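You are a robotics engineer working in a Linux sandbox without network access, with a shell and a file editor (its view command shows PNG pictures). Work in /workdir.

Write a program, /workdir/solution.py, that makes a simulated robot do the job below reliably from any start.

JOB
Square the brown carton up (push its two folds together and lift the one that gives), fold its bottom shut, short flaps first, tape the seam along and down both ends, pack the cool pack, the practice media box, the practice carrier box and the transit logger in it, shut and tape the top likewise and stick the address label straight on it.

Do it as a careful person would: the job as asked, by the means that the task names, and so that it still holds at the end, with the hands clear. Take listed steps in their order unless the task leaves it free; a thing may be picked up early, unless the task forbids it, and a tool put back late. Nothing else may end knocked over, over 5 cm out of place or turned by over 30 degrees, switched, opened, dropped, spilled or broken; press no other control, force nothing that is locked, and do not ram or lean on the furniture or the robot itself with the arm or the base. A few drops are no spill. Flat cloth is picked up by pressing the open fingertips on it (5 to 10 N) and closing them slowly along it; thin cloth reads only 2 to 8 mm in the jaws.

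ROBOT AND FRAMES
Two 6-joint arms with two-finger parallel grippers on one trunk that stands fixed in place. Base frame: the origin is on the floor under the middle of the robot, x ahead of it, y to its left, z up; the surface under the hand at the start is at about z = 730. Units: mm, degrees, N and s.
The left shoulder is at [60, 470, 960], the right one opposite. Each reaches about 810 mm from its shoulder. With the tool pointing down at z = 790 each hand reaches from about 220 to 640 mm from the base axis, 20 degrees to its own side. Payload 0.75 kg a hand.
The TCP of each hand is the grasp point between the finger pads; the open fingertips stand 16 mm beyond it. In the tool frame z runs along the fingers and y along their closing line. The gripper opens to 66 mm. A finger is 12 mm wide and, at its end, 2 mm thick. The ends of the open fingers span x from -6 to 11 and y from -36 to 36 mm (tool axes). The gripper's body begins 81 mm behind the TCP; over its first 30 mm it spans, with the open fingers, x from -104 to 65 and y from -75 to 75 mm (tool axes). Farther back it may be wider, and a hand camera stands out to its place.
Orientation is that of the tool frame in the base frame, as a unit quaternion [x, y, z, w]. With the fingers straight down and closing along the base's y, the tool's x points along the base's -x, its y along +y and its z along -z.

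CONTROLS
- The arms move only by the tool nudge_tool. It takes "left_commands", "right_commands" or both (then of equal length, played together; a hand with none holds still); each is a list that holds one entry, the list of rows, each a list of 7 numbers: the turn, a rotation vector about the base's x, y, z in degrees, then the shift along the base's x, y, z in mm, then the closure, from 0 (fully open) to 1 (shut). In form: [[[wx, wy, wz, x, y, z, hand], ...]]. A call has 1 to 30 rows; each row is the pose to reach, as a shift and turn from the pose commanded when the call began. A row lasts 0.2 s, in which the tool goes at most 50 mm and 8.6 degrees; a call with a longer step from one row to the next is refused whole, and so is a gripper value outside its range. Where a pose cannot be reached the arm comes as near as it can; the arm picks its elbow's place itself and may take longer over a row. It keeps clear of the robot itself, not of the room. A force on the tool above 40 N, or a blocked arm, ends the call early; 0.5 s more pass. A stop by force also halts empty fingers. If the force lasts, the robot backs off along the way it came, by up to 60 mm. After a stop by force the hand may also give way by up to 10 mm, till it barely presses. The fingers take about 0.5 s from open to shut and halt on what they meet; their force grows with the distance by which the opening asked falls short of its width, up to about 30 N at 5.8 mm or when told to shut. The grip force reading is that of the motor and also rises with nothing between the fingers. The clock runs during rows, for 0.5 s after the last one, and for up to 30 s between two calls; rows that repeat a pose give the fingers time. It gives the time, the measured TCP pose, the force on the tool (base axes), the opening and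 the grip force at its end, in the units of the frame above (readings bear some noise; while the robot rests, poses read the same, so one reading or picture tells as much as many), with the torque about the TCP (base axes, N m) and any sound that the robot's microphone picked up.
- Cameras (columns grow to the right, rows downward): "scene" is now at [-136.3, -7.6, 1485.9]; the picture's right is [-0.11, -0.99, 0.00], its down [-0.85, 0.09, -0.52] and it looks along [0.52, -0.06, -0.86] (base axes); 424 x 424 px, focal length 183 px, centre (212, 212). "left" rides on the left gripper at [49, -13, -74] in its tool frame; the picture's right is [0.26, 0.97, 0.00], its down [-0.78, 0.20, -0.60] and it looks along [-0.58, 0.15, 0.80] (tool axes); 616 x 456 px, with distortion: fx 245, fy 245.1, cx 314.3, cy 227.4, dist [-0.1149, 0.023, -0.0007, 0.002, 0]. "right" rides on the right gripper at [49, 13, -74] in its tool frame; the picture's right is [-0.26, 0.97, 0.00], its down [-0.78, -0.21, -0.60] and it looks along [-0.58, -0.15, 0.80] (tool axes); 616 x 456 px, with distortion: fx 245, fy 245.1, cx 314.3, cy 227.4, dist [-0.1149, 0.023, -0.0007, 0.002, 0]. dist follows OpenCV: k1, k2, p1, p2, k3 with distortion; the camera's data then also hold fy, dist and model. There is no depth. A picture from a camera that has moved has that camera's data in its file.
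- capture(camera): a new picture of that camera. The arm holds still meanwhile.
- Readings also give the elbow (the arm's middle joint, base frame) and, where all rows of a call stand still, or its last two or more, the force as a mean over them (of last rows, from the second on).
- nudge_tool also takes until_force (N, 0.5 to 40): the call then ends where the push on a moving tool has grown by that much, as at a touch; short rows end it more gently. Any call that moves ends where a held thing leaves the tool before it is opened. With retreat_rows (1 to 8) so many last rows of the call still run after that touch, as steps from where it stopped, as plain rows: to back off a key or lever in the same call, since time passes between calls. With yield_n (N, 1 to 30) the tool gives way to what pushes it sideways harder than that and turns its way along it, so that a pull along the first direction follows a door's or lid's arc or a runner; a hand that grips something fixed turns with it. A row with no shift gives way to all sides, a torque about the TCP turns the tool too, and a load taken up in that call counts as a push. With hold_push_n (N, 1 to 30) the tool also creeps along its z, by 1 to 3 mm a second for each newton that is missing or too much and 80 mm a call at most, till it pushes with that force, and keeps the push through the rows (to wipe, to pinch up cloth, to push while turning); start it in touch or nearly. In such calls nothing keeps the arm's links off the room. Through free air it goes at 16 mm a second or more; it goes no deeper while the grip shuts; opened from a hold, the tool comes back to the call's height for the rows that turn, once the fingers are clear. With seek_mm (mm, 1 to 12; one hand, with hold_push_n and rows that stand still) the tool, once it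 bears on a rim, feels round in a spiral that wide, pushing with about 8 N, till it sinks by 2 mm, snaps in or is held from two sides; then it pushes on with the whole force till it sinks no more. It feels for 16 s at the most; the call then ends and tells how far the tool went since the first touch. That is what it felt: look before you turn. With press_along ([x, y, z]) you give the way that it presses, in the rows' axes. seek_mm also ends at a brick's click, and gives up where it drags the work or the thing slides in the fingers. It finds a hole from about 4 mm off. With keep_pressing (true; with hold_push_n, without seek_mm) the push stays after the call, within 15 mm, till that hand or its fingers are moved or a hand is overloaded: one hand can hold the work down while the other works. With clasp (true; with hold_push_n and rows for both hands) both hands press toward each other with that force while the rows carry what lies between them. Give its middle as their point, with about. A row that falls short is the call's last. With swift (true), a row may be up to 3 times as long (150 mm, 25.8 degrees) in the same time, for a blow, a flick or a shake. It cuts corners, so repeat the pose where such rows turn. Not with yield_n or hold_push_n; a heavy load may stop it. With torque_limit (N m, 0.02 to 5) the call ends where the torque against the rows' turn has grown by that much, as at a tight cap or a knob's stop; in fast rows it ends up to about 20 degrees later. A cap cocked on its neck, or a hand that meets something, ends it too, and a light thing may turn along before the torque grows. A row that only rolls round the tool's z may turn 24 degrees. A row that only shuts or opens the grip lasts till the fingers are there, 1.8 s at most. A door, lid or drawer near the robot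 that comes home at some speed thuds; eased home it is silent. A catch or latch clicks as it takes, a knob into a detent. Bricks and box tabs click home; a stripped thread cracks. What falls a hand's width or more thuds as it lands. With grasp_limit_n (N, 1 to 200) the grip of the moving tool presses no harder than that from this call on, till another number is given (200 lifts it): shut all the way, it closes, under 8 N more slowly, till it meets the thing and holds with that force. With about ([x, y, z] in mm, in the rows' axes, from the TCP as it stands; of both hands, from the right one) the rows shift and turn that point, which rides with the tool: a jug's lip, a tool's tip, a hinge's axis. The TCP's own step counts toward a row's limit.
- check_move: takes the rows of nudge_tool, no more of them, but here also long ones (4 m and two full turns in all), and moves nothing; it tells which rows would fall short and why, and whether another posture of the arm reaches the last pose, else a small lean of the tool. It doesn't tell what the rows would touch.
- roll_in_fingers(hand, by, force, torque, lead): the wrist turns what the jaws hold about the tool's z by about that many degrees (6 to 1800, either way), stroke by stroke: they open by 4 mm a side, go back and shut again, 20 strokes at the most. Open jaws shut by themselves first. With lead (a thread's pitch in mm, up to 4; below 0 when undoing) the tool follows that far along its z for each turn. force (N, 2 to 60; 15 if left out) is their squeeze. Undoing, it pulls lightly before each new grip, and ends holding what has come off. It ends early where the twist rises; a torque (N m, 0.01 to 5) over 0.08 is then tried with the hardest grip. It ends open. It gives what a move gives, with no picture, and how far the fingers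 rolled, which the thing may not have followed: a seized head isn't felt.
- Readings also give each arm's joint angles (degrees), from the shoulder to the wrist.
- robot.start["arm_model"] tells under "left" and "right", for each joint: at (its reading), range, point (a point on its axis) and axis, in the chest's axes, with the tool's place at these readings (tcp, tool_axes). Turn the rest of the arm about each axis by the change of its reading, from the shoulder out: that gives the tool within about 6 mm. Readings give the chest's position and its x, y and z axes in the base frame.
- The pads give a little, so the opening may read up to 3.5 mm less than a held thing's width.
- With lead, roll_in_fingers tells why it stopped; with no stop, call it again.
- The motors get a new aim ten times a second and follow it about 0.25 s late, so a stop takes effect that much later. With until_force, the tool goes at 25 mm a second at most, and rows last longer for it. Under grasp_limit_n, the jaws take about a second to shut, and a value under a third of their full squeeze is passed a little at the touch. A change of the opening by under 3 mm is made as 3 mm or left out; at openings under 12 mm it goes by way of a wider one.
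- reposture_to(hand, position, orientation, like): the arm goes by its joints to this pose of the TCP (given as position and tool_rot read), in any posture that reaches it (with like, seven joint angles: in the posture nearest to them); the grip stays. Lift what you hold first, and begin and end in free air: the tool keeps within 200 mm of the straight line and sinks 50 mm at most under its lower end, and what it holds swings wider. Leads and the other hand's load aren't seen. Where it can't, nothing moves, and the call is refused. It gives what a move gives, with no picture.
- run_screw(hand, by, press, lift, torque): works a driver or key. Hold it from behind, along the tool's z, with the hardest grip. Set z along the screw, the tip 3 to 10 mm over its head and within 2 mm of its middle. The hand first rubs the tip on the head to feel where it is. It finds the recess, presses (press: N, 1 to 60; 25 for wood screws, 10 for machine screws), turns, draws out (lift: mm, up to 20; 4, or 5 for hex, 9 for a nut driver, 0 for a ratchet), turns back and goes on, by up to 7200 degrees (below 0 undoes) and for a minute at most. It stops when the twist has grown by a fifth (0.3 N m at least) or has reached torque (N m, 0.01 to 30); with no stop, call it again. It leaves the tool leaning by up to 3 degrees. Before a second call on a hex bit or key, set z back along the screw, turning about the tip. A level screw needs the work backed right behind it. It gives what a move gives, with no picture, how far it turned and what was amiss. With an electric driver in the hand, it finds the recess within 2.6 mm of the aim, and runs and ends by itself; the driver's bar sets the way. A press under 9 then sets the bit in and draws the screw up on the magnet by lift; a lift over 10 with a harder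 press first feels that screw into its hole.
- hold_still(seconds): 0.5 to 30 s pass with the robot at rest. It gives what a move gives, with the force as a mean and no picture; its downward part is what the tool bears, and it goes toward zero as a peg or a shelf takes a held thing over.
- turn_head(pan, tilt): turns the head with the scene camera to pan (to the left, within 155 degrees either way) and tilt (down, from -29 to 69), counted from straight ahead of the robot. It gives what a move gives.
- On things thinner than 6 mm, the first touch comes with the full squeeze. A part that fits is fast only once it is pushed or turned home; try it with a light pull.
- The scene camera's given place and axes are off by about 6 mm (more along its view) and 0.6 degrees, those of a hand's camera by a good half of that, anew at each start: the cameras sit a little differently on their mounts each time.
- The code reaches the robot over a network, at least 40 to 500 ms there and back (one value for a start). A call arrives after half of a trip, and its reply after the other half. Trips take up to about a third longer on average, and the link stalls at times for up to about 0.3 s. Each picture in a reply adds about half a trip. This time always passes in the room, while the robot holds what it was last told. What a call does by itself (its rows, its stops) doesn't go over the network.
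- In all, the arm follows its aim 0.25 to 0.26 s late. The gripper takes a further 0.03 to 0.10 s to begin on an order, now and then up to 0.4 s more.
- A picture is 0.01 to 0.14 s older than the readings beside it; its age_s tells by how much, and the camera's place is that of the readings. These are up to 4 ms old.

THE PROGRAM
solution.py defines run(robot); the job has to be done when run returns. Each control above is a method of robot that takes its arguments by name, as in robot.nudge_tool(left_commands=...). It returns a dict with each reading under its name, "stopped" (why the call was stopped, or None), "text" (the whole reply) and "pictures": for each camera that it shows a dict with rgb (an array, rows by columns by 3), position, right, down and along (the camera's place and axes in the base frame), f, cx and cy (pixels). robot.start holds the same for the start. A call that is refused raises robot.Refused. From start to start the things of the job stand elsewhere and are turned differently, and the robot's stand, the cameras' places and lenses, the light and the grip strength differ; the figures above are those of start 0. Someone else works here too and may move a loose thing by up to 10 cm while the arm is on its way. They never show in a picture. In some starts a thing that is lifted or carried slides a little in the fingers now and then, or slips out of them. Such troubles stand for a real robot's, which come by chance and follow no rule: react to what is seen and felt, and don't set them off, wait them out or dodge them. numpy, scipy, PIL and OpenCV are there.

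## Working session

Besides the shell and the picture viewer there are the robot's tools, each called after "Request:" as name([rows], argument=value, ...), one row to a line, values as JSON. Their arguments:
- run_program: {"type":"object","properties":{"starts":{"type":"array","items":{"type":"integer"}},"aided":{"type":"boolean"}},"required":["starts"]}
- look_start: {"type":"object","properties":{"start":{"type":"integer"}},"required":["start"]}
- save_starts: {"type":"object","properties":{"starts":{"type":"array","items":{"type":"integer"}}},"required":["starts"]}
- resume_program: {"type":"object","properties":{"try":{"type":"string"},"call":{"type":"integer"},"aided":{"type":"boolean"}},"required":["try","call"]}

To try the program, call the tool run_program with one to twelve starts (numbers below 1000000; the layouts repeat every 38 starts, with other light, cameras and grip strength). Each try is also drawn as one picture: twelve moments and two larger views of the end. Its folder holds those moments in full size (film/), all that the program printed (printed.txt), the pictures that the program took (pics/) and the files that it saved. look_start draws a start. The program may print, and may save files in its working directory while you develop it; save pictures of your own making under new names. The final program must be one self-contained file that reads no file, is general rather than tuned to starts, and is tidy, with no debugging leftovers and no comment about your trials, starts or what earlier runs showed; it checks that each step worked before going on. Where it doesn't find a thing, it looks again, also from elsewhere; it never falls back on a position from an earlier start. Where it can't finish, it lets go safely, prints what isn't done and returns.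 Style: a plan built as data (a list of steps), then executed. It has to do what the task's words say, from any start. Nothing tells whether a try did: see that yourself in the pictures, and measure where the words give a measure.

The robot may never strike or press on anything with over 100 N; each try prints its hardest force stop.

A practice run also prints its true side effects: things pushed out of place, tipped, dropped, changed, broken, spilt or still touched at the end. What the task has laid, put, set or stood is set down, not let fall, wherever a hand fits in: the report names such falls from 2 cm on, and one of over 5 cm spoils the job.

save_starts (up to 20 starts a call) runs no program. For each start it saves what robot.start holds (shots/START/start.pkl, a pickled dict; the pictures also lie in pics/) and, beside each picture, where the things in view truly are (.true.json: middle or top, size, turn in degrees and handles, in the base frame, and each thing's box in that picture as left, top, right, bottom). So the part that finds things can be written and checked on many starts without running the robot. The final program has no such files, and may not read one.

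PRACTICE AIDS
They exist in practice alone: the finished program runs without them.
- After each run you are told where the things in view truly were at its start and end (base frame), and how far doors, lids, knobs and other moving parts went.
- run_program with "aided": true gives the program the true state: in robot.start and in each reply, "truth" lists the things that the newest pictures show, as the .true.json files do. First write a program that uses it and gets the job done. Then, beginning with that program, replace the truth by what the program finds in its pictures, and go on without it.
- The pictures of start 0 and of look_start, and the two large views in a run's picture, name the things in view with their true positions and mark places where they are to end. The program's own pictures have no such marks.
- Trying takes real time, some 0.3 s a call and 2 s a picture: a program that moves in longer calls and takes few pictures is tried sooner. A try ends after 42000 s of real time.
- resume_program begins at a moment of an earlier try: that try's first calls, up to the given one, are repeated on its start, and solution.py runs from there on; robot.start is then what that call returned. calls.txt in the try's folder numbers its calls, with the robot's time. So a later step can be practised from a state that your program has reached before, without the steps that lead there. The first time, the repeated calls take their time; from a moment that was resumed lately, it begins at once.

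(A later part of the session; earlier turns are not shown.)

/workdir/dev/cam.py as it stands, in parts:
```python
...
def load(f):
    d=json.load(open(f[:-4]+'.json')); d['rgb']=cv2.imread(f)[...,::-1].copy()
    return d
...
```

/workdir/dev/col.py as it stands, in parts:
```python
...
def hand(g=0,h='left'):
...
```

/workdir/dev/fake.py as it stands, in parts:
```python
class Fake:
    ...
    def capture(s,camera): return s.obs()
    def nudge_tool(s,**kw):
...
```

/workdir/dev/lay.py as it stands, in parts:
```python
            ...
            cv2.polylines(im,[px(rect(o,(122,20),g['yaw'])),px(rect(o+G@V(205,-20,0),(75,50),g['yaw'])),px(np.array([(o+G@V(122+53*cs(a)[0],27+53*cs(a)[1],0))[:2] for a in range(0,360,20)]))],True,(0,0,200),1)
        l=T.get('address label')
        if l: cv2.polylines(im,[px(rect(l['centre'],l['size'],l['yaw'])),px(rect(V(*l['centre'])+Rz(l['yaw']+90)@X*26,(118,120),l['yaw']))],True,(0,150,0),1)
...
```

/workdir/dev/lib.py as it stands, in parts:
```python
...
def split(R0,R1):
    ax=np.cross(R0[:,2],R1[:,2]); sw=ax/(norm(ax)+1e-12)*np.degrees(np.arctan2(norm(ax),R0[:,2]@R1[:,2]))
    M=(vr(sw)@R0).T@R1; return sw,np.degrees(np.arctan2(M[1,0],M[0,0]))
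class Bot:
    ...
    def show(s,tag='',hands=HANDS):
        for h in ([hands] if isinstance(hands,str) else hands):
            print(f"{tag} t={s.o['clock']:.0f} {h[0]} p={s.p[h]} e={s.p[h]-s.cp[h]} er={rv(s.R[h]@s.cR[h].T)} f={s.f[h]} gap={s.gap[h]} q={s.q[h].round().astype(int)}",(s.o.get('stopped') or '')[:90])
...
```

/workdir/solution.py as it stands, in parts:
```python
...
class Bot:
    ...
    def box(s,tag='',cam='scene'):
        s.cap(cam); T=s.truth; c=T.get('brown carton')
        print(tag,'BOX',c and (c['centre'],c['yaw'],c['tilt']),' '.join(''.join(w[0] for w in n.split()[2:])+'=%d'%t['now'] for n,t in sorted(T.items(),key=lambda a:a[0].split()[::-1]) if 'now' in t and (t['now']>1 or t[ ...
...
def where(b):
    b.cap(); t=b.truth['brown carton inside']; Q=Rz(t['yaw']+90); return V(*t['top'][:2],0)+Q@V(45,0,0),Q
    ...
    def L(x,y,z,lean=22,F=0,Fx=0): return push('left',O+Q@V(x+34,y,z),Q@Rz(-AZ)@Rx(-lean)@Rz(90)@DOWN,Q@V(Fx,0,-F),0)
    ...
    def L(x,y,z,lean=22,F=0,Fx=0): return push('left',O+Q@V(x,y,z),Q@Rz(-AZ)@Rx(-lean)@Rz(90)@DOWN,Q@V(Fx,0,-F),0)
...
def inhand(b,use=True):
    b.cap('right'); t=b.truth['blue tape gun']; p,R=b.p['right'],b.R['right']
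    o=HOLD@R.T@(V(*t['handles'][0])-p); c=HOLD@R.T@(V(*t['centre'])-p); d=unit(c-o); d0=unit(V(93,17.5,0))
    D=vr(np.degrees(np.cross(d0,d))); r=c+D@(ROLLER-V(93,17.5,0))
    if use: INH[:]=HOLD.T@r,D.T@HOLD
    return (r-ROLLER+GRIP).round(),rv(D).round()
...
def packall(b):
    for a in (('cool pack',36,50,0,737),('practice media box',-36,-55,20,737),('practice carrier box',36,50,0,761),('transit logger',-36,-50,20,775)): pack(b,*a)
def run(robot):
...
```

View /workdir/tmp/m.png

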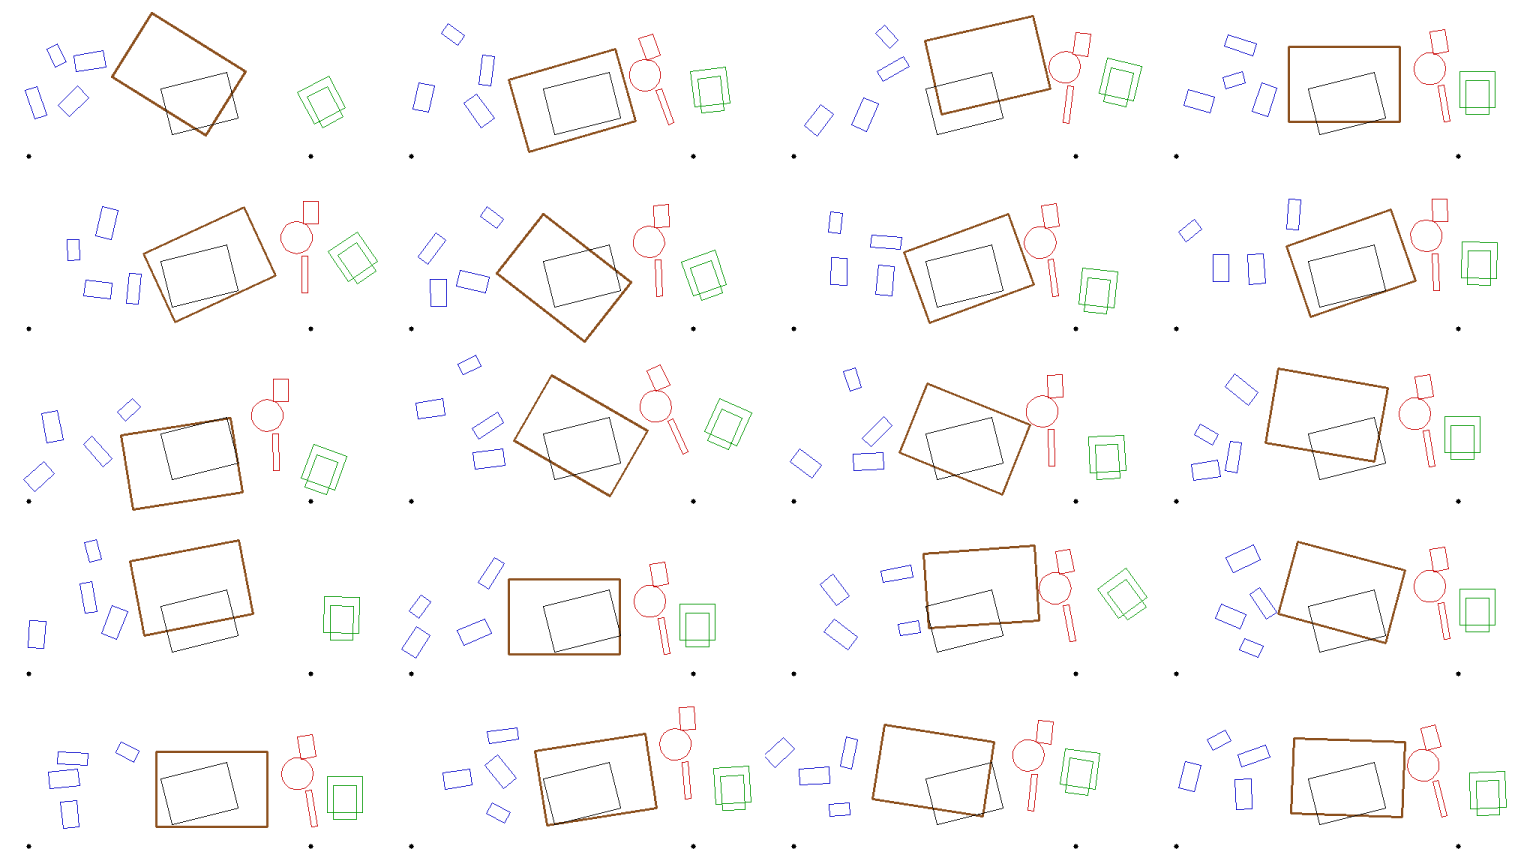

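```bash
mkdir -p /workdir/src; cd /workdir
cat > src/a_base.py <<'E'
"""Erect, fill, tape and label a carton with a two-armed robot. Units: mm, degrees, N."""
import itertools
from collections import namedtuple

import cv2
import numpy as np
from scipy.optimize import least_squares
from scipy.spatial.transform import Rotation


class Trouble(Exception):
    """A step did not turn out as it should."""


# ---------------------------------------------------------------- geometry

X, Y, Z = np.eye(3)
ZERO = np.zeros(3)
TABLE = 730.0


def vec(*values):
    return np.array(values, float)


def norm(v):
    return float(np.linalg.norm(v))


def unit(v):
    return np.asarray(v, float) / np.linalg.norm(v)


def cos_sin(angle):
    return np.cos(np.radians(angle)), np.sin(np.radians(angle))


def bearing(y, x):
    return np.degrees(np.arctan2(y, x))


def rot_x(angle):
    c, s = cos_sin(angle)
    return np.array([[1, 0, 0], [0, c, -s], [0, s, c]])


def rot_y(angle):
    c, s = cos_sin(angle)
    return np.array([[c, 0, s], [0, 1, 0], [-s, 0, c]])


def rot_z(angle):
    c, s = cos_sin(angle)
    return np.array([[c, -s, 0], [s, c, 0], [0, 0, 1]])


def rotation(turn):
    return cv2.Rodrigues(np.radians(np.asarray(turn, float)))[0]


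def turn_of(R):
    return np.degrees(Rotation.from_matrix(R).as_rotvec())


def frame(z, x):
    """Axes with the given z and an x as near as can be to the given one."""
    z = unit(z)
    y = unit(np.cross(z, x))
    return np.column_stack([np.cross(y, z), y, z])


def corners(low, high):
    return np.array(list(itertools.product(*zip(low, high))), float)


def skin(low, high, pitch=18):
    """Points spread over the surface of an axis-aligned block."""
    axes = [np.linspace(a, b, int(abs(b - a) / pitch) + 2) for a, b in zip(low, high)]
    points = np.array(list(itertools.product(*axes)))
    return points[(np.isclose(points, low) | np.isclose(points, high)).any(1)]


class Place(namedtuple("Place", "x y yaw")):
    """A frame that lies on the table."""

    @property
    def R(self):
        return rot_z(self.yaw)

    def at(self, x=0.0, y=0.0, z=0.0):
        return self.world(vec(x, y, z))

    def world(self, points):
        return points @ self.R.T + (self.x, self.y, TABLE)

    def local(self, points):
        return (points - vec(self.x, self.y, TABLE)) @ self.R

    def toward(self, other, share):
        return Place(*(a + (b - a) * share for a, b in zip(self, other)))

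    def distance(self, other, radius=100.0):
        return np.hypot(self.x - other.x, self.y - other.y) + radius * np.radians(abs(self.yaw - other.yaw))


class Block(namedtuple("Block", "place low high")):
    """An obstacle, given by two corners in a frame on the table."""

    def gap(self, points):
        local = self.place.local(points)
        outside = np.maximum(vec(*self.low) - local, local - self.high)
        return (np.linalg.norm(np.maximum(outside, 0), axis=1) + np.minimum(outside.max(1), 0)).min()


class Pose(namedtuple("Pose", "p R grip force lever", defaults=(None, ZERO, ZERO))):
    """A pose of the TCP, the closure, and the force that the tool is to exert at a point in tool axes."""

    @property
    def tip(self):
        return self.p + self.R[:, 2] * FINGER

    def shifted(self, shift):
        return Pose(self.p + shift, self.R, self.grip)

    def gripping(self, grip):
        return self._replace(grip=grip)


FINGER = 16.0
OPEN, SHUT = 0.0, 1.0
DOWN = frame(-Z, -X)


def tip_at(point, R, force=ZERO, grip=OPEN):
    return Pose(point - R[:, 2] * FINGER, R, grip, np.asarray(force, float), Z * FINGER)


def closure(opening):
    return max(0.0, 1 - opening / 66)


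# ---------------------------------------------------------------- one arm

UPPER_ARM, FOREARM, HAND, ELBOW_KINK = 305.9, 300.0, 199.7, 11.25
JOINT_RANGE = np.array([[-175, 175], [-104, 70], [ELBOW_KINK + 8, 178], [-175, 175], [-105, 126], [-175, 175]])
JOINT_STIFFNESS = vec(70, 170, 190, 65, 90, 30)  # N m per radian
JOINT_FRICTION = vec(0.15, 0.72, 0.42, 0.33, 0.33, 0.25)  # degrees by which a moving joint trails
JOINT_SAG = vec(0, 0.13, 0.11, 0.5, 0.5, 1.3)  # degrees per N m of the arm's own weight
HAND_BODY = np.vstack([skin((-32, -75, -110), (32, 75, -81)), skin((-104, -22, -130), (-32, 22, -85)),
                       skin((32, -31, -100), (65, 31, -70)), skin((-35, -35, -235), (35, 35, -110), 40)])


def hand_points(grip):
    """Points on the hand's surface, in tool axes."""
    half = 33 * (1 - grip)
    sections = [(FINGER, -6, 11, 2.5), (-2, -12, 15, 8), (-20, -17, 20, 14), (-38, -23, 24, 19), (-58, -28, 28, 26)]
    fingers = [(x, side * (half + y), z) for z, back, front, thick in sections
               for x in (back, 2, front) for y in (0, thick) for side in (1, -1)]
    return np.vstack([fingers, HAND_BODY])


class Arm:
    """Kinematics, calibration and servo model of one arm. Its joint angles and poses are the true ones."""

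    def __init__(self, name):
        self.name = name
        self.side = 1 if name == "left" else -1
        self.shoulder = vec(60, 470 * self.side, 960)
        self.encoder_error = np.zeros(6)
        self.slack = np.zeros(6)
        self.bias = np.zeros(6)
        self.load = (0.0, ZERO)
        self.carried = np.zeros((0, 3))
        self.q = self.now = self.goal = self.aim = self.drive = self.gap = self.force = None

    def chain(self, q):
        """The TCP's position and axes, and each joint's axis and a point on it."""
        s = -self.side
        waist = rot_z(s * q[0])
        forearm = waist @ rot_y(q[1] + q[2])
        rolled = forearm @ rot_z(s * q[3])
        R = rolled @ rot_y(q[4]) @ rot_z(s * q[5])
        elbow = self.shoulder + (waist @ rot_y(q[1] + ELBOW_KINK))[:, 2] * UPPER_ARM
        wrist = elbow + forearm[:, 2] * FOREARM
        axes = np.array([s * Z, waist[:, 1], waist[:, 1], s * forearm[:, 2], rolled[:, 1], s * R[:, 2]])
        return wrist + R[:, 2] * HAND, R, axes, np.array([self.shoulder, self.shoulder, elbow, elbow, wrist, wrist])

    def pose(self, q, grip=None):
        return Pose(*self.chain(q)[:2], grip)

    def joints(self, pose, near=None):
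        """Joint angles for a pose: the wrist bent its usual way, or whichever way lies nearer to near."""
        s = -self.side
        wrist = pose.p - pose.R[:, 2] * HAND - self.shoulder
        waist = bearing(wrist[1], wrist[0])
        cosine = (wrist @ wrist - UPPER_ARM ** 2 - FOREARM ** 2) / (2 * UPPER_ARM * FOREARM)
        elbow = np.degrees(np.arccos(np.clip(cosine, -1, 1)))
        c, n = cos_sin(elbow)
        lean = bearing(np.hypot(*wrist[:2]), wrist[2]) - bearing(FOREARM * n, UPPER_ARM + FOREARM * c)
        M = (rot_z(waist) @ rot_y(lean + elbow)).T @ pose.R
        bend = np.degrees(np.arccos(np.clip(M[2, 2], -1, 1)))
        ways = [vec(s * waist, lean - ELBOW_KINK, elbow + ELBOW_KINK, s * bearing(w * M[1, 2], w * M[0, 2]),
                    w * bend, s * bearing(w * M[2, 1], -w * M[2, 0])) for w in (1, -1)]
        return ways[0] if near is None else min(ways, key=lambda q: abs(q - near).sum())

    def margin(self, q):
        """Degrees to the nearest joint limit."""
        read = q - self.encoder_error
        return min((read - JOINT_RANGE[:, 0]).min(), (JOINT_RANGE[:, 1] - read).min())

    def give(self, q, force=ZERO, lever=ZERO):
        """How far the motors' aims must lie beyond q to bear the arm and its load and to exert the force."""
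        p, R, axes, pivots = self.chain(q)
        shoulder, elbow, wrist = pivots[::2]

        def torque(point, push):
            return (np.cross(point - pivots, push) * axes).sum(1) / 1000

        masses = ((1, 0.79, shoulder + 0.74 * (elbow - shoulder)), (3, 0.73, elbow + 0.62 * (wrist - elbow)),
                  (5, 0.91, wrist + R @ vec(-16, 0, 93)))
        weight = sum(torque(point, Z * 9.81 * mass) * (np.arange(6) <= joint) for joint, mass, point in masses)
        effort = torque(p + R @ lever, force) + torque(p + R @ self.load[1], Z * self.load[0])
        return JOINT_SAG * weight + np.degrees(effort / JOINT_STIFFNESS)

    def surface(self, pose):
        """Points on the hand and on what it carries."""
        return np.vstack([hand_points(pose.grip or OPEN), self.carried]) @ pose.R.T + pose.p
E
cat > src/c_cal.py <<'E'


# ---------------------------------------------------------------- cameras and their calibration

HAND_CAMERA = (vec(49, 13, -74), vec(-0.58, -0.15, 0.80), vec(-0.26, 0.97, 0))  # right hand: place, along, right


def camera_at(arm, eye, target, tool_x):
    """The pose in which the hand's camera looks from eye at target, with the tool's x toward tool_x."""
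    mirror = vec(1, -arm.side, 1)
    R = frame(vec(*target) - eye, tool_x) @ frame(HAND_CAMERA[1] * mirror, X).T
    return Pose(eye - R @ (HAND_CAMERA[0] * mirror), R, OPEN)


class Camera:
    """What calibration has found out about a camera."""

    def __init__(self, name, arm=None):
        self.name, self.arm = name, arm
        self.mount_error = np.zeros(6)
        self.white = None


class View:
    """One picture, with the true place of its camera."""

    def __init__(self, camera, picture):
        self.camera = camera
        self.rgb = np.asarray(picture["rgb"], np.uint8)
        self.K = np.array([[picture["f"], 0, picture["cx"]], [0, picture.get("fy", picture["f"]), picture["cy"]], Z])
        self.dist = vec(*picture.get("dist", [0] * 5))
        axes = np.column_stack([picture[key] for key in ("right", "down", "along")])
        self.given = Pose(vec(*picture["position"]), Rotation.from_matrix(axes).as_matrix())
        arm = camera.arm
        if arm:
            self.read_joints, self.gap = arm.q - arm.encoder_error, arm.gap
            tool = arm.pose(self.read_joints)
            self.given = Pose((self.given.p - tool.p) @ tool.R, tool.R.T @ self.given.R)
        self.maps = {}
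        self.p = self.R = None
        self.place()

    def place(self):
        mount, arm = self.camera.mount_error, self.camera.arm
        self.p, self.R = self.given.p + mount[:3], rotation(mount[3:]) @ self.given.R
        if arm:
            tool = arm.pose(self.read_joints + arm.encoder_error)
            self.p, self.R = tool.p + tool.R @ self.p, tool.R @ self.R

    def project(self, points):
        local = (points - self.p) @ self.R
        flat = local[:, :2] / np.maximum(local[:, 2:], 5)
        x, y = flat.T
        r2 = np.minimum(x * x + y * y, 5)
        k1, k2, p1, p2, k3 = self.dist
        x, y = np.clip(flat, -2, 2).T
        skew = np.column_stack([2 * p1 * x * y + p2 * (r2 + 2 * x * x), p1 * (r2 + 2 * y * y) + 2 * p2 * x * y])
        return (flat * (1 + r2 * (k1 + r2 * (k2 + r2 * k3)))[:, None] + skew) * np.diag(self.K)[:2] + self.K[:2, 2]

    def rays(self, pixels):
        """Unit rays through the pixels, in the camera's axes."""
        pixels = np.asarray(pixels, float).reshape(-1, 1, 2)
        flat = cv2.undistortPointsIter(pixels, self.K, self.dist, None, None, (3, 40, 1e-4)).reshape(-1, 2)
        rays = np.column_stack([flat, np.ones(len(flat))])
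        return rays / np.linalg.norm(rays, axis=1, keepdims=True)


def features(view, views):
    """Rays and descriptors of a picture's landmarks, leaving out the fingers, which are dark in all the hand's views."""
    mask = None
    if view.camera.arm:
        level = np.array([other.rgb.max(2) for other in views if other.camera is view.camera])
        lit = np.percentile(level, 70, axis=0) > 0.5 * np.percentile(level, 85)
        mask = cv2.erode(lit.astype(np.uint8), np.ones((9, 9)))
    sift = cv2.SIFT_create(1500, contrastThreshold=0.02, enable_precise_upscale=True)
    points, descriptors = sift.detectAndCompute(cv2.cvtColor(view.rgb, cv2.COLOR_RGB2GRAY), mask)
    if len(points) < 20:
        return None
    return view.rays([point.pt for point in points]), np.sqrt(descriptors / descriptors.sum(1, keepdims=True))


def shared_landmarks(views):
    """For pairs of views, the rays toward landmarks that both show."""
    found = [features(view, views) for view in views]
    pairs = []
    for i, j in itertools.combinations([k for k, f in enumerate(found) if f], 2):
        likeness = found[i][1] @ found[j][1].T
        rows, best = np.arange(len(likeness)), likeness.argmax(1)
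        top = likeness[rows, best]
        likeness[rows, best] = 0
        a, b = found[i][0], found[j][0][best]
        plane = np.cross(views[j].p - views[i].p, a @ views[i].R.T)
        plausible = abs((plane * (b @ views[j].R.T)).sum(1)) < 0.2 * np.linalg.norm(plane, axis=1)
        good = plausible & (1 - top < 0.6 * (1 - likeness.max(1)))
        a, b = a[good], b[good]
        if len(a) < 14:
            continue
        inliers = cv2.findEssentialMat(a[:, :2] / a[:, 2:], b[:, :2] / b[:, 2:], np.eye(3), cv2.RANSAC, 0.99, 0.004, 150)[1]
        keep = np.flatnonzero(inliers) if inliers is not None else []
        if len(keep) >= 12:
            keep = keep[::len(keep) // 100 + 1]
            pairs.append((i, j, a[keep], b[keep]))
    return pairs


def calibrate(cameras, views):
    """Find the encoder and camera mount errors with which the rays toward shared landmarks meet."""
    pairs = shared_landmarks(views)
    if len(pairs) < 10:
        raise Trouble("too few landmarks to calibrate on")

    def apply(errors):
        for camera, error in zip(cameras, np.split(errors, [12, 24])):
            if camera.arm:
                camera.mount_error = error[:6] * (2.5, 2.5, 2.5, 0.25, 0.25, 0.25)
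                camera.arm.encoder_error = error[6:] * (1.5, 0.7, 0.7, 2, 2, 2)
            else:
                camera.mount_error = error * (5, 5, 5, 0.5, 0.5, 0.5)
        for view in views:
            view.place()

    def misses(errors):
        apply(errors)
        out = []
        for i, j, a, b in pairs:
            E = views[j].R.T @ np.cross(np.eye(3), views[j].p - views[i].p) @ views[i].R
            first, second = a @ E.T, b @ E
            out.append(245 * (first * b).sum(1) / np.sqrt((first ** 2 + second ** 2).sum(1)))
        return np.concatenate(out)

    errors = np.zeros(30)
    for scale in (20, 6, 2, 0.8, 0.4, 0.4):
        weights = 1 / np.hypot(1, misses(errors) / scale)
        errors = least_squares(lambda e: np.concatenate([misses(e) * weights, 0.6 * e]), errors, max_nfev=2).x
    return float(np.median(abs(misses(errors))))
E
cat > tmp/c.py <<'E'
import pickle,time,sys
for f in ('a_base','c_cal'): exec(open(f'src/{f}.py').read())
np.set_printoptions(precision=2,suppress=True,linewidth=200)
WORK={'left':[tip_at(vec(365,30,z),rot_x(-t)@rot_z(90)@DOWN) for z,t in((740,20),(905,22),(905,55),(850,76))]+[tip_at(vec(450,300,740),DOWN)],
 'right':[tip_at(vec(365,y,z),rot_x(t)@rot_z(-90)@DOWN) for y,z,t in((-250,740,0),(-120,905,22),(-120,905,55),(-160,850,76))]+[tip_at(vec(400,-420,745),DOWN),tip_at(vec(375,-100,1090),frame(X,Z))]}
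def solve(log,idx):
    arms={h:Arm(h) for h in('left','right')}; cams={h:Camera(h,arms.get(h)) for h in('left','right','scene')}; views=[]
    for e in [log[i] for i in idx]:
        h=e['h']
        if h in arms: arms[h].q=arms[h].joints(Pose(e['p'][h],e['R'][h]),e['q'][h])
        views.append(View(cams[h],e['pic']))
    t=time.process_time(); r=calibrate(list(cams.values()),views)
    tips=np.array([a.pose(a.joints(w)+a.encoder_error).tip for h,a in arms.items() for w in WORK[h]])
    return tips,r,time.process_time()-t,arms,cams
if __name__=='__main__':
  for run in ('3','41'):
    log=[e for e in pickle.load(open(f'runs/005_start{run}/cal.pkl','rb')) if e['tag'] in('s','cal')]
    ref,r,t,arms,cams=solve(log,range(33)); print(run,r,t,*[a.encoder_error for a in arms.values()],*[c.mount_error for c in cams.values()])
    rng=np.random.default_rng(0)
    for n in (5,5,5,7,7,7):
        idx=[0,*(1+rng.permutation(16)[:n]),*(17+rng.permutation(16)[:n])]; tips,r,t,_,cams=solve(log,idx); print(n,round(r,2),round(t,1),np.linalg.norm(tips-ref,axis=1).round(1),cams['scene'].mount_error)
E
OMP_NUM_THREADS=1 python3 tmp/c.py; python3 -c "
import pickle
for s in range(0,20,3):
    d=pickle.load(open(f'/workdir/shots/{s}/start.pkl','rb')); print(d['chest position'],d['left_position'],d['right_position'],d['pictures']['left']['f'],d['head pan, tilt'])"
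```

```text
3 0.21544112073475719 20.958130198 [ 0.05 -0.17 -0.09  1.71 -2.09 -1.05] [-1.72 -0.3   0.37  2.58  1.07  0.11] [-1.55 -0.37  4.84 -0.26  0.04  0.02] [ 0.36 -0.82 -3.68 -0.33 -0.41  0.08] [-1.39  0.36 -1.88 -0.61 -0.21 -0.41]
5 0.15 2.9 [0.7 0.6 0.9 0.8 0.8 0.5 0.6 0.5 0.4 0.5 0.3] [-1.22 -2.72  1.57 -0.52 -0.08 -0.26]
5 0.15 3.6 [3.5 3.6 3.4 4.  3.3 4.3 4.7 5.  4.3 4.1 5. ] [ 0.04 -2.01  1.43 -0.52 -0.26  0.06]
5 0.16 2.6 [1.9 1.6 2.1 1.8 1.2 2.  2.4 2.7 2.7 1.8 2.6] [-0.67 -1.49  0.78 -0.51 -0.02 -0.08]
7 0.18 6.1 [1.5 1.3 1.2 1.  1.2 1.5 1.7 1.7 1.8 1.4 2. ] [ 1.2  -0.42 -1.63 -0.49 -0.04 -0.35]
7 0.21 6.2 [0.8 0.7 0.8 0.9 0.7 0.5 0.7 0.6 0.5 0.5 0.4] [-0.95  0.51 -1.57 -0.59 -0.17 -0.43]
7 0.19 7.0 [0.7 0.6 0.8 0.8 0.8 0.9 0.9 1.  0.9 0.9 0.6] [ 0.58 -2.88 -0.13 -0.5  -0.1  -0.31]
41 0.2188961351360852 25.530504684000007 [ 0.07 -0.11 -0.11  1.67 -2.08 -0.96] [-1.7  -0.24  0.29  2.61  1.   -0.13] [-2.04  2.51 -0.68 -0.05  0.03 -0.01] [ 0.85  1.31  6.51 -0.16 -0.22 -0.04] [-1.34  1.36 -3.63  0.29  0.2  -0.25]
5 0.17 3.9 [1.4 1.3 1.5 1.6 1.  1.2 1.2 0.9 0.7 1.2 0.7] [-0.02 -0.25 -2.53  0.28  0.33 -0.27]
5 0.16 4.1 [2.9 2.9 2.9 3.2 2.5 3.  2.9 3.2 2.7 3.  3.5] [-0.5   2.27 -3.11  0.21  0.09 -0.02]
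5 0.17 3.6 [1.6 1.7 1.8 1.7 1.4 1.5 1.6 1.9 1.9 1.5 1.2] [-1.91  1.43 -1.96  0.23  0.23 -0.14]
7 0.18 6.7 [1.  1.  0.9 0.9 0.8 1.6 1.7 1.6 1.6 1.5 1.9] [-0.52  0.04 -2.18  0.12  0.41 -0.  ]
7 0.21 5.9 [1.2 1.1 1.2 1.3 1.1 0.9 0.8 0.7 0.6 0.8 0.9] [-2.34  0.59 -1.58  0.21  0.28 -0.17]
7 0.19 5.9 [1.  1.  1.  1.1 0.9 1.2 1.2 1.5 1.3 1.2 1.1] [-0.41  0.14 -1.68  0.35  0.29 -0.17]
[0.1, -0.0, 960.1] [369.9, 255.3, 1002.1] [286.7, -30.1, 1058.6] 245.0 [-6.2, 58.8]
[-0.1, 0.1, 959.9] [314.2, 162.0, 1041.6] [337.7, -100.8, 1033.6] 245.0 [-7.4, 63.3]
[-0.1, -0.0, 959.9] [322.5, 143.7, 1009.0] [266.0, -111.3, 1063.5] 245.0 [-14.1, 65.9]
[0.1, -0.0, 960.0] [482.0, 320.2, 960.1] [332.8, -116.1, 1045.7] 245.0 [-7.1, 61.3]
[0.2, -0.0, 959.9] [353.4, 221.6, 1031.4] [282.4, -55.5, 1052.5] 245.0 [-7.3, 60.5]
[-0.0, 0.2, 960.0] [393.0, 250.2, 1020.2] [340.5, -88.9, 1013.0] 245.0 [-11.2, 62.8]
[-0.1, 0.3, 960.0] [356.1, 380.7, 1064.1] [287.7, -19.6, 1040.8] 245.0 [-1.0, 66.3]
```

```bash
cd /workdir; cat > tmp/design.py <<'E'
exec(open('tmp/c.py').read().split("if __name__")[0])
log=[e for e in pickle.load(open('runs/005_start3/cal.pkl','rb')) if e['tag'] in('s','cal')]
rng=np.random.default_rng(int(sys.argv[1]))
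arms={h:Arm(h) for h in('left','right')}; cams={h:Camera(h,arms[h]) for h in arms}; proto={}; lit={}
for h in arms:
    es=[e for e in log if e['h']==h]; e=es[0]; arms[h].q=arms[h].joints(Pose(e['p'][h],e['R'][h]),e['q'][h]); proto[h]=View(cams[h],e['pic'])
    lv=np.array([e['pic']['rgb'].max(2) for e in es]); lit[h]=np.percentile(lv,70,axis=0)>.5*np.percentile(lv,85)
U=rng.uniform
z=U(750,990,150); leaf=np.c_[700+(z-730)*.6,U(-300,115,150),z]
tab=np.vstack([np.c_[U(300,560,25),U(150,420,25),[755]*25],np.c_[U(320,420,20),U(-570,-500,20),[806]*20]])
a=U(-130,130,900); r=U(1200,3000,900); room=np.c_[r*cos_sin(a)[0],r*cos_sin(a)[1],U(100,1600,900)]
P=np.vstack([leaf,tab,room]); SIG=np.r_[[2.5]*3,[.25]*3,1.5,.7,.7,2,2,2]
def campose(h,q,e):
    t=arms[h].pose(q+e[6:]); g=proto[h].given; return t.p+t.R@(g.p+e[:3]),t.R@rotation(e[3:6])@g.R
def cand(h,q):
    p,R=campose(h,q,np.zeros(12)); v=proto[h]; v.p,v.R=p,R; uv=v.project(P).round().astype(int); ok=(((P-p)@R)[:,2]>50)&(uv>=0).all(1)&(uv<(616,456)).all(1); ok[ok]=lit[h][uv[ok,1],uv[ok,0]]
    J=np.zeros((6,24))
    for k in range(12):
        p1,R1=campose(h,q,np.eye(12)[k]*SIG*.01); J[:,k+12*(h=='right')]=np.r_[p1-p,np.radians(turn_of(R1@R.T))]*100
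    d=P-p; D=np.linalg.norm(d,axis=1); return dict(h=h,q=q,p=p,ok=ok,J=J,u=d/D[:,None],D=D)
def safe(h,q):
    A=arms[h]; S=A.surface(A.pose(q)); return A.margin(q)>14 and q[4]>25 and S[:,2].min()>885 and S[:,0].max()<590 and ((S[:,1]+30)*A.side).min()>45 and np.hypot(*(S-A.shoulder)[:,:2].T).min()>170
C={h:[] for h in arms}
for h in arms:
    while len(C[h])<500:
        q=np.round(vec(U(-15,60),U(-40,45),U(50,150),U(-150,150),U(25,115),U(-150,150))/5)*5
        if safe(h,q):
            c=cand(h,q)
            if c['ok'][:195].sum()>30: C[h].append(c)
cache={}
def info(a,b):
    k=id(a),id(b)
    if k not in cache:
        m=a['ok']&b['ok']; cs_=(a['u'][m]*b['u'][m]).sum(1); w=np.clip((cs_-.78)/.22,0,1)*.35
        if w.sum()<12: cache[k]=0
        else:
            ua,ub=a['u'][m],b['u'][m]; t=b['p']-a['p']; n=np.sqrt((np.cross(t,ua)**2+np.cross(t,ub)**2).sum(1)); gt=np.cross(ua,ub)
            G=(np.c_[-gt,np.cross(ua,np.cross(ub,t))]@a['J']+np.c_[gt,np.cross(ub,np.cross(t,ua))]@b['J'])*(245/.5/n*np.sqrt(w))[:,None]; cache[k]=G.T@G
    return cache[k]
JW=[]
for h,A in arms.items():
    for w in WORK[h]:
        q=A.joints(w); J=np.zeros((3,24))
        for k in range(6): J[:,6+k+12*(h=='right')]=(A.pose(q+np.eye(6)[k]*SIG[6+k]*.01).tip-A.pose(q).tip)*100
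        JW.append(J)
JW=np.vstack(JW)
ST={h:cand(h,arms[h].joints(Pose(vec(330,y,1030),DOWN))) for h,y in(('left',230),('right',-100))}
END={h:arms[h].joints(Pose(vec(330,400*arms[h].side,1030),rot_z(45*arms[h].side)@DOWN)) for h in arms}
def rows(h,a,b): d=abs(a-b); return max(d[0]/3.5,d[1]/3.5,np.sqrt((d[3:]**2).sum())/7.5)
def cost(S):
    V=S['left']+S['right']+list(ST.values()); I=np.eye(24)+sum(info(a,b) for a,b in itertools.combinations(V,2))
    e=np.sqrt(np.trace(JW@np.linalg.solve(I,JW.T))/11)
    Q={h:[ST[h]['q']]+[c['q'] for c in S[h]]+[END[h]] for h in arms}
    n=sum(max(rows(h,Q[h][i],Q[h][i+1]) for h in arms) for i in range(N+1))
    return e+n*.002,e,n
N=6; S={h:[C[h][i] for i in range(N)] for h in arms}; best=cost(S)
for it in range(25000):
    h=('left','right')[it%2]; T=dict(S); T[h]=list(S[h]); i,j=rng.integers(N,size=2)
    if it%10<8: T[h][i]=C[h][rng.integers(500)]
    else: T[h][i],T[h][j]=T[h][j],T[h][i]
    if len({id(c) for c in T[h]})<N: continue
    c=cost(T)
    if c[0]<best[0]+.01*(1-it/20000)*(it<20000)*rng.exponential(): S,best=T,c
print(best)
for h in arms: print(h,[tuple(map(int,c['q'])) for c in S[h]],[tuple(map(int,c['p'])) for c in S[h]])
E
export OMP_NUM_THREADS=1; python3 tmp/design.py 1 & python3 tmp/design.py 2; wait
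```

```text
(np.float64(0.39184738600200564), np.float64(0.28288546970226874), np.float64(54.48095814986846))
left [(30, 5, 55, 40, 75, 25), (10, -15, 120, 75, 70, 70), (10, 0, 75, 70, 40, 90), (35, 20, 85, 25, 30, 70), (60, 10, 60, 0, 90, 45), (45, -20, 110, -15, 40, 40)] [(335, 184, 1332), (345, 289, 1194), (483, 310, 1385), (461, 98, 1078), (227, 91, 1221), (284, 226, 1152)]
right [(40, 10, 60, 0, 60, 70), (60, -10, 85, -20, 95, 35), (35, 10, 75, -20, 55, 5), (55, -15, 115, -70, 45, 0), (35, 15, 95, -45, 35, 65), (30, -15, 95, -5, 55, 80)] [(401, -118, 1263), (209, -223, 1207), (448, -232, 1145), (335, -271, 1149), (464, -212, 1012), (359, -249, 1227)]
(np.float64(0.3752246061304271), np.float64(0.2562942517805335), np.float64(59.46517717494678))
left [(55, 10, 60, 5, 80, 45), (50, -10, 125, -40, 45, -20), (35, 5, 70, 0, 65, -10), (15, -20, 125, 45, 35, -10), (-10, -20, 110, 70, 80, 15), (-5, 5, 60, 55, 105, 20)] [(262, 84, 1230), (308, 303, 1032), (399, 226, 1202), (323, 312, 1091), (311, 380, 1241), (376, 389, 1314)]
right [(50, -10, 60, -20, 85, 95), (60, -5, 140, -95, 70, 45), (55, 0, 130, -65, 60, 60), (40, 15, 70, -20, 45, 55), (10, -15, 80, 0, 70, 25), (10, -25, 120, 55, 70, 20)] [(279, -205, 1375), (291, -330, 1014), (283, -297, 962), (452, -127, 1156), (363, -383, 1275), (261, -306, 1178)]
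```

```bash
cd /workdir; python3 - <<'E'
s=open('src/a_base.py').read()
s=s.replace("        self.q = self.now = self.goal = self.aim = self.drive = self.gap = self.force = None\n","""        self.q = self.now = self.gap = self.wrench = None  # as measured
        self.goal = self.goal_q = None  # as wanted
        self.drive = self.aim = None  # as told to the motors, without and with the allowance for friction
""")
s=s.replace('''    def surface(self, pose):''','''    def read(self, reply):
        pose = Pose(vec(*reply[self.name + "_position"]), Rotation.from_quat(reply[self.name + "_tool_rot"]).as_matrix())
        self.q = self.joints(pose, np.delete(vec(*reply[self.name + "_joint angles"]), 2)) + self.encoder_error
        self.gap = reply[self.name + "_finger_gap"]
        self.now = self.pose(self.q, closure(self.gap))
        self.wrench = vec(*reply[self.name + "_ft_force"], *reply[self.name + "_moment"])

    def find_aim(self):
        """Work out the motors' present aims from the torque that they make."""
        p, _, axes, pivots = self.chain(self.q - self.encoder_error)
        torque = ((np.cross(p - pivots, self.wrench[:3]) / 1000 + self.wrench[3:]) * axes).sum(1)
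        unloaded = self.give(self.q, -Z * self.load[0], self.load[1])
        self.aim = self.q - self.encoder_error + unloaded - np.degrees(torque / JOINT_STIFFNESS)

    def start_afresh(self, grip):
        self.goal, self.goal_q = self.now.gripping(grip), self.q
        self.drive = self.q - self.encoder_error + self.give(self.q)

    def command(self, q, pose):
        """The motors' aims and the closure that bring the arm to q and have it do what the pose says."""
        drive = q - self.encoder_error + self.give(q, pose.force, pose.lever)
        self.slack = np.clip(self.slack + (drive - self.drive) / 0.15, -1, 1)
        self.drive, self.goal, self.goal_q = drive, pose, q
        return np.clip(drive + self.slack * JOINT_FRICTION + self.bias, *JOINT_RANGE.T), pose.grip

    def miss(self):
        """How far the fingertips and the carried thing are from where they should be."""
        points = np.vstack([corners((0, -35, FINGER), (0, 35, FINGER)), self.carried])
        return np.linalg.norm(points @ (self.now.R - self.goal.R).T + self.now.p - self.goal.p, axis=1).max()

    def surface(self, pose):''')
open('src/a_base.py','w').write(s)
E
cat > src/d_rig.py <<'E'


# ---------------------------------------------------------------- the robot

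ROOM = Place(0, 0, 0)
TABLE_TOP = Block(ROOM, (0, -999, -99), (999, 999, 0))
STAND_PLATE = Block(ROOM, (-999, -595, 30), (180, 595, 103))


class Rig:
    """Moves the arms and takes pictures. A station is a dict that gives a Pose for each arm that is to move."""

    def __init__(self, robot):
        self.robot = robot
        self.left, self.right = self.arms = Arm("left"), Arm("right")
        self.cameras = {arm: Camera(arm.name, arm) for arm in self.arms}
        self.cameras["scene"] = Camera("scene")
        self.heard = ""
        self.reply = None
        self.read(robot.start)
        for arm in self.arms:
            arm.find_aim()
            arm.start_afresh(OPEN)

    def read(self, reply):
        self.reply = reply
        self.heard += "".join(f" {value}" for key, value in reply.items() if "sound" in key or "heard" in key)
        for arm in self.arms:
            arm.read(reply)

    def look(self, *cameras):
        cameras = [self.cameras[key] for key in cameras]
        return [View(camera, self.robot.capture(camera=camera.name)["pictures"][camera.name]) for camera in cameras]

    def play(self, track, **options):
        """Send a track (for each row, each arm's aim and closure) to the robot."""
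        while track:
            origin = {arm: arm.pose(arm.aim) for arm in track[0]}
            last, rows, sent = dict(origin), {arm: [] for arm in origin}, []
            while track and len(sent) < 30:
                poses = {arm: arm.pose(*order) for arm, order in track[0].items()}
                if any(norm(pose.p - last[arm].p) > 49 or norm(turn_of(pose.R @ last[arm].R.T)) > 8.4
                       for arm, pose in poses.items()):
                    track.insert(0, {arm: ((arm.aim + aim) / 2, grip) for arm, (aim, grip) in track[0].items()})
                    continue
                for arm, pose in poses.items():
                    row = (*turn_of(pose.R @ origin[arm].R.T), *(pose.p - origin[arm].p), pose.grip)
                    rows[arm].append([float(value) for value in row])
                    arm.aim = track[0][arm][0]
                last = poses
                sent.append(track.pop(0))
            self.read(self.robot.nudge_tool(**{arm.name + "_commands": [rows[arm]] for arm in rows}, **options))
            stopped = self.reply["stopped"] or ""
            if stopped or "short by" in self.reply["text"]:
                for arm in self.arms:
                    arm.find_aim()
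                if "left the tool" in stopped and not any(len(arm.carried) and arm.name in stopped for arm in self.arms):
                    done = np.argmin([sum(norm(aim - arm.aim) for arm, (aim, _) in row.items()) for row in sent])
                    track = sent[done:] + track
                    continue
                if stopped or track or max(norm(arm.pose(arm.aim).p - last[arm].p) for arm in rows) > 15:
                    for arm in self.arms:
                        arm.start_afresh(arm.goal.grip)
                    raise Trouble(stopped.split(";")[0].split(" (the")[0] or "a pose was out of reach")

    def move(self, *stations, speed=30.0, turn=6.0, hold=0, **options):
        """Go through the stations on straight lines, at speed mm and turn degrees a row at the most."""
        arms = [arm for arm in self.arms if any(arm in station for station in stations)]
        track = []
        for station in stations:
            legs = {arm: (arm.goal, station.get(arm, arm.goal)) for arm in arms}
            turns = {arm: turn_of(b.R @ a.R.T) for arm, (a, b) in legs.items()}
            rows = max(max(norm(b.p - a.p + 1.2 * (b.force - a.force)) / speed, norm(turns[arm]) / turn)
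                       for arm, (a, b) in legs.items())
            for share in np.linspace(0, 1, int(rows + 0.999) + 1 + (rows < 0.001))[1:]:
                track.append({})
                for arm, (a, b) in legs.items():
                    pose = Pose(a.p + (b.p - a.p) * share, rotation(turns[arm] * share) @ a.R,
                                a.grip if b.grip is None else b.grip, a.force + (b.force - a.force) * share,
                                b.lever if b.force.any() else a.lever)
                    track[-1][arm] = arm.command(arm.joints(pose, arm.goal_q), pose)
        self.play(track + track[-1:] * hold, **options)

    def settle(self, *arms, within=2.0, tries=3):
        """Take up what the soft joints have left of the last move. For hands in free air only."""
        for _ in range(tries):
            row = {}
            for arm in arms:
                if arm.miss() > within:
                    miss = np.clip(arm.goal_q - arm.q, -2, 2)
                    miss *= abs(miss) > 0.07
                    arm.bias = np.clip(arm.bias + miss, -3, 3)
                    arm.slack = np.where(miss * arm.slack < 0, 0.6 * np.sign(miss), arm.slack)
                    row[arm] = arm.command(arm.goal_q, arm.goal)
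            if not row:
                return
            self.play([row])

    def route(self, arm, end, obstacles):
        """A way through joint space to end that keeps the hand off the obstacles and off the other hand."""
        other = self.arms[arm is self.left]
        other_hand = other.surface(other.goal)[::5]

        def clearance(q):
            points = arm.surface(arm.pose(q))
            between = np.linalg.norm(points[::5, None] - other_hand, axis=2).min() - 45
            return min(30, between, STAND_PLATE.gap(points) - 25, *(block.gap(points) for block in [TABLE_TOP, *obstacles]))

        def raised(q, by):
            return q - vec(0, by, 0, 0, 0, 0)

        def worst(way):
            return min(clearance(q) for a, b in zip(way, way[1:]) for q in np.linspace(a, b, int(abs(a - b).max() / 7) + 3))

        start = arm.goal_q
        enough = min(clearance(start), clearance(end)) - 3
        rated = []
        for first, last in ((0, 0), (0, 12), (12, 0), (12, 12), (0, 25), (25, 0), (25, 25), (40, 40)):
            way = [start, raised(start, first), raised(end, last), end]
            rated.append((worst(way), way))
            if rated[-1][0] >= enough:
                break
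        return max(rated, key=lambda entry: entry[0])[1]

    def travel(self, station, obstacles, speed=42.0, turn=7.5):
        """Go to a station through joint space, round the obstacles."""
        ways = {}
        for arm, pose in station.items():
            way = self.route(arm, arm.joints(pose), obstacles)
            way = np.vstack([np.linspace(a, b, 25) for a, b in zip(way, way[1:])])
            poses = [arm.pose(q) for q in way]
            steps = [max(norm(a.p - b.p) / speed, norm(turn_of(a.R @ b.R.T)) / turn, abs(change).max() / 10, 1e-6)
                     for a, b, change in zip(poses, poses[1:], np.diff(way, axis=0))]
            ways[arm] = way, np.cumsum([0, *steps])
            arm.bias = arm.bias * 0.5
        rows = int(max(marks[-1] for _, marks in ways.values())) + 2
        pace = np.cumsum([min(1, 0.35 * min(row + 1, rows + 1 - row)) for row in range(rows + 1)])
        track = [{} for _ in pace]
        for arm, (way, marks) in ways.items():
            grip = arm.goal.grip if station[arm].grip is None else station[arm].grip
            for row, share in zip(track, pace / pace[-1]):
                q = vec(*(np.interp(share * marks[-1], marks, joint) for joint in way.T))
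                row[arm] = arm.command(q, arm.pose(q, grip))
        self.play(track)
E
cat > tmp/x1.py <<'E'

import pickle,time
np.set_printoptions(precision=2,suppress=True,linewidth=200)
CAL=[((55, 10, 60, 5, 80, 45), (50, -10, 60, -20, 85, 95)),((50, -10, 125, -40, 45, -20), (60, -5, 140, -95, 70, 45)),((35, 5, 70, 0, 65, -10),(55, 0, 130, -65, 60, 60)),((15, -20, 125, 45, 35, -10),(40, 15, 70, -20, 45, 55)),((-10, -20, 110, 70, 80, 15),(10, -15, 80, 0, 70, 25)),((-5, 5, 60, 55, 105, 20),(10, -25, 120, 55, 70, 20))]
def run(robot):
    t0=time.time(); rig=Rig(robot); L,R=rig.arms; servo=[]; pics=[]; truth={t['name']:t for t in robot.start['truth']}
    play=rig.play
    def logged(track,**k):
        play(track,**k); servo.append([dict(q=a.q,e=a.encoder_error,aim=a.aim,goal=a.goal_q,slack=a.slack,bias=a.bias,w=a.wrench,miss=a.miss()) for a in rig.arms])
    rig.play=logged
    def look(tag,*cams):
        out=[]
        for c in cams:
            c=rig.cameras[c]; o=robot.capture(camera=c.name); truth.update({t['name']:t for t in o['truth']}); out.append(View(c,o['pictures'][c.name]))
            pics.append((tag,c.name,o['pictures'][c.name],c.arm and c.arm.q-c.arm.encoder_error,c.arm and c.arm.gap))
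        return out
    views=[View(rig.cameras[a],robot.start['pictures'][a.name]) for a in rig.arms]
    for a in rig.arms: pics.append(('cal',a.name,robot.start['pictures'][a.name],a.q,a.gap))
    for qs in CAL:
        rig.travel({a:a.pose(vec(*q),OPEN) for a,q in zip(rig.arms,qs)},[]); views+=look('cal',L,R)
    f=robot.start['pictures']['scene']['f']
    rig.read(robot.turn_head(pan=-5,tilt=float(71-bearing(200,f))))
    rig.travel({L:camera_at(L,vec(330,380,1080),(430,280,740),Y),R:camera_at(R,vec(330,-470,1080),(420,-440,760),-Y)},[]); views+=look('cal','scene',L,R)
    t1=time.time(); r=calibrate(list(rig.cameras.values()),views); print(r,L.encoder_error,R.encoder_error,*[c.mount_error for c in rig.cameras.values()],t1-t0,time.time()-t1,time.strftime('%T'))
    for a in rig.arms: a.read(rig.reply); a.start_afresh(OPEN)
    c=vec(*truth['brown carton']['centre']); g=truth['blue tape gun']; G=Place(*g['handles'][0][:2],g['yaw']); l=vec(*truth['address label']['centre'])
    for n,P in (('practice media box',Pose(G.at(46,0,110),G.R@DOWN)),('practice carrier box',camera_at(R,l+vec(0,120,190),l,Y))):
        t=truth[n]; I=Place(*t['centre'][:2],(t['yaw']+135)%180-135)
        rig.travel({L:Pose(I.at(0,0,110),I.R@DOWN),R:P},[]); rig.settle(L,R,within=1); look(n,L,R)
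        rig.move({a:a.goal.shifted(-Z*30) for a in rig.arms},speed=10); rig.move({a:a.goal.shifted(X*15) for a in rig.arms},speed=10); rig.move({a:a.goal.shifted(Z*90) for a in rig.arms})
    print([round(s[i]['miss'],1) for i in (0,1) for s in servo].__repr__().replace('np.float64',''),list(rig.reply),time.time()-t0)
    pickle.dump((servo,pics,truth),open('data.pkl','wb'))
E
cat src/a_base.py src/c_cal.py src/d_rig.py tmp/x1.py > solution.py; python3 -m py_compile solution.py
```

```text
(no output)
```

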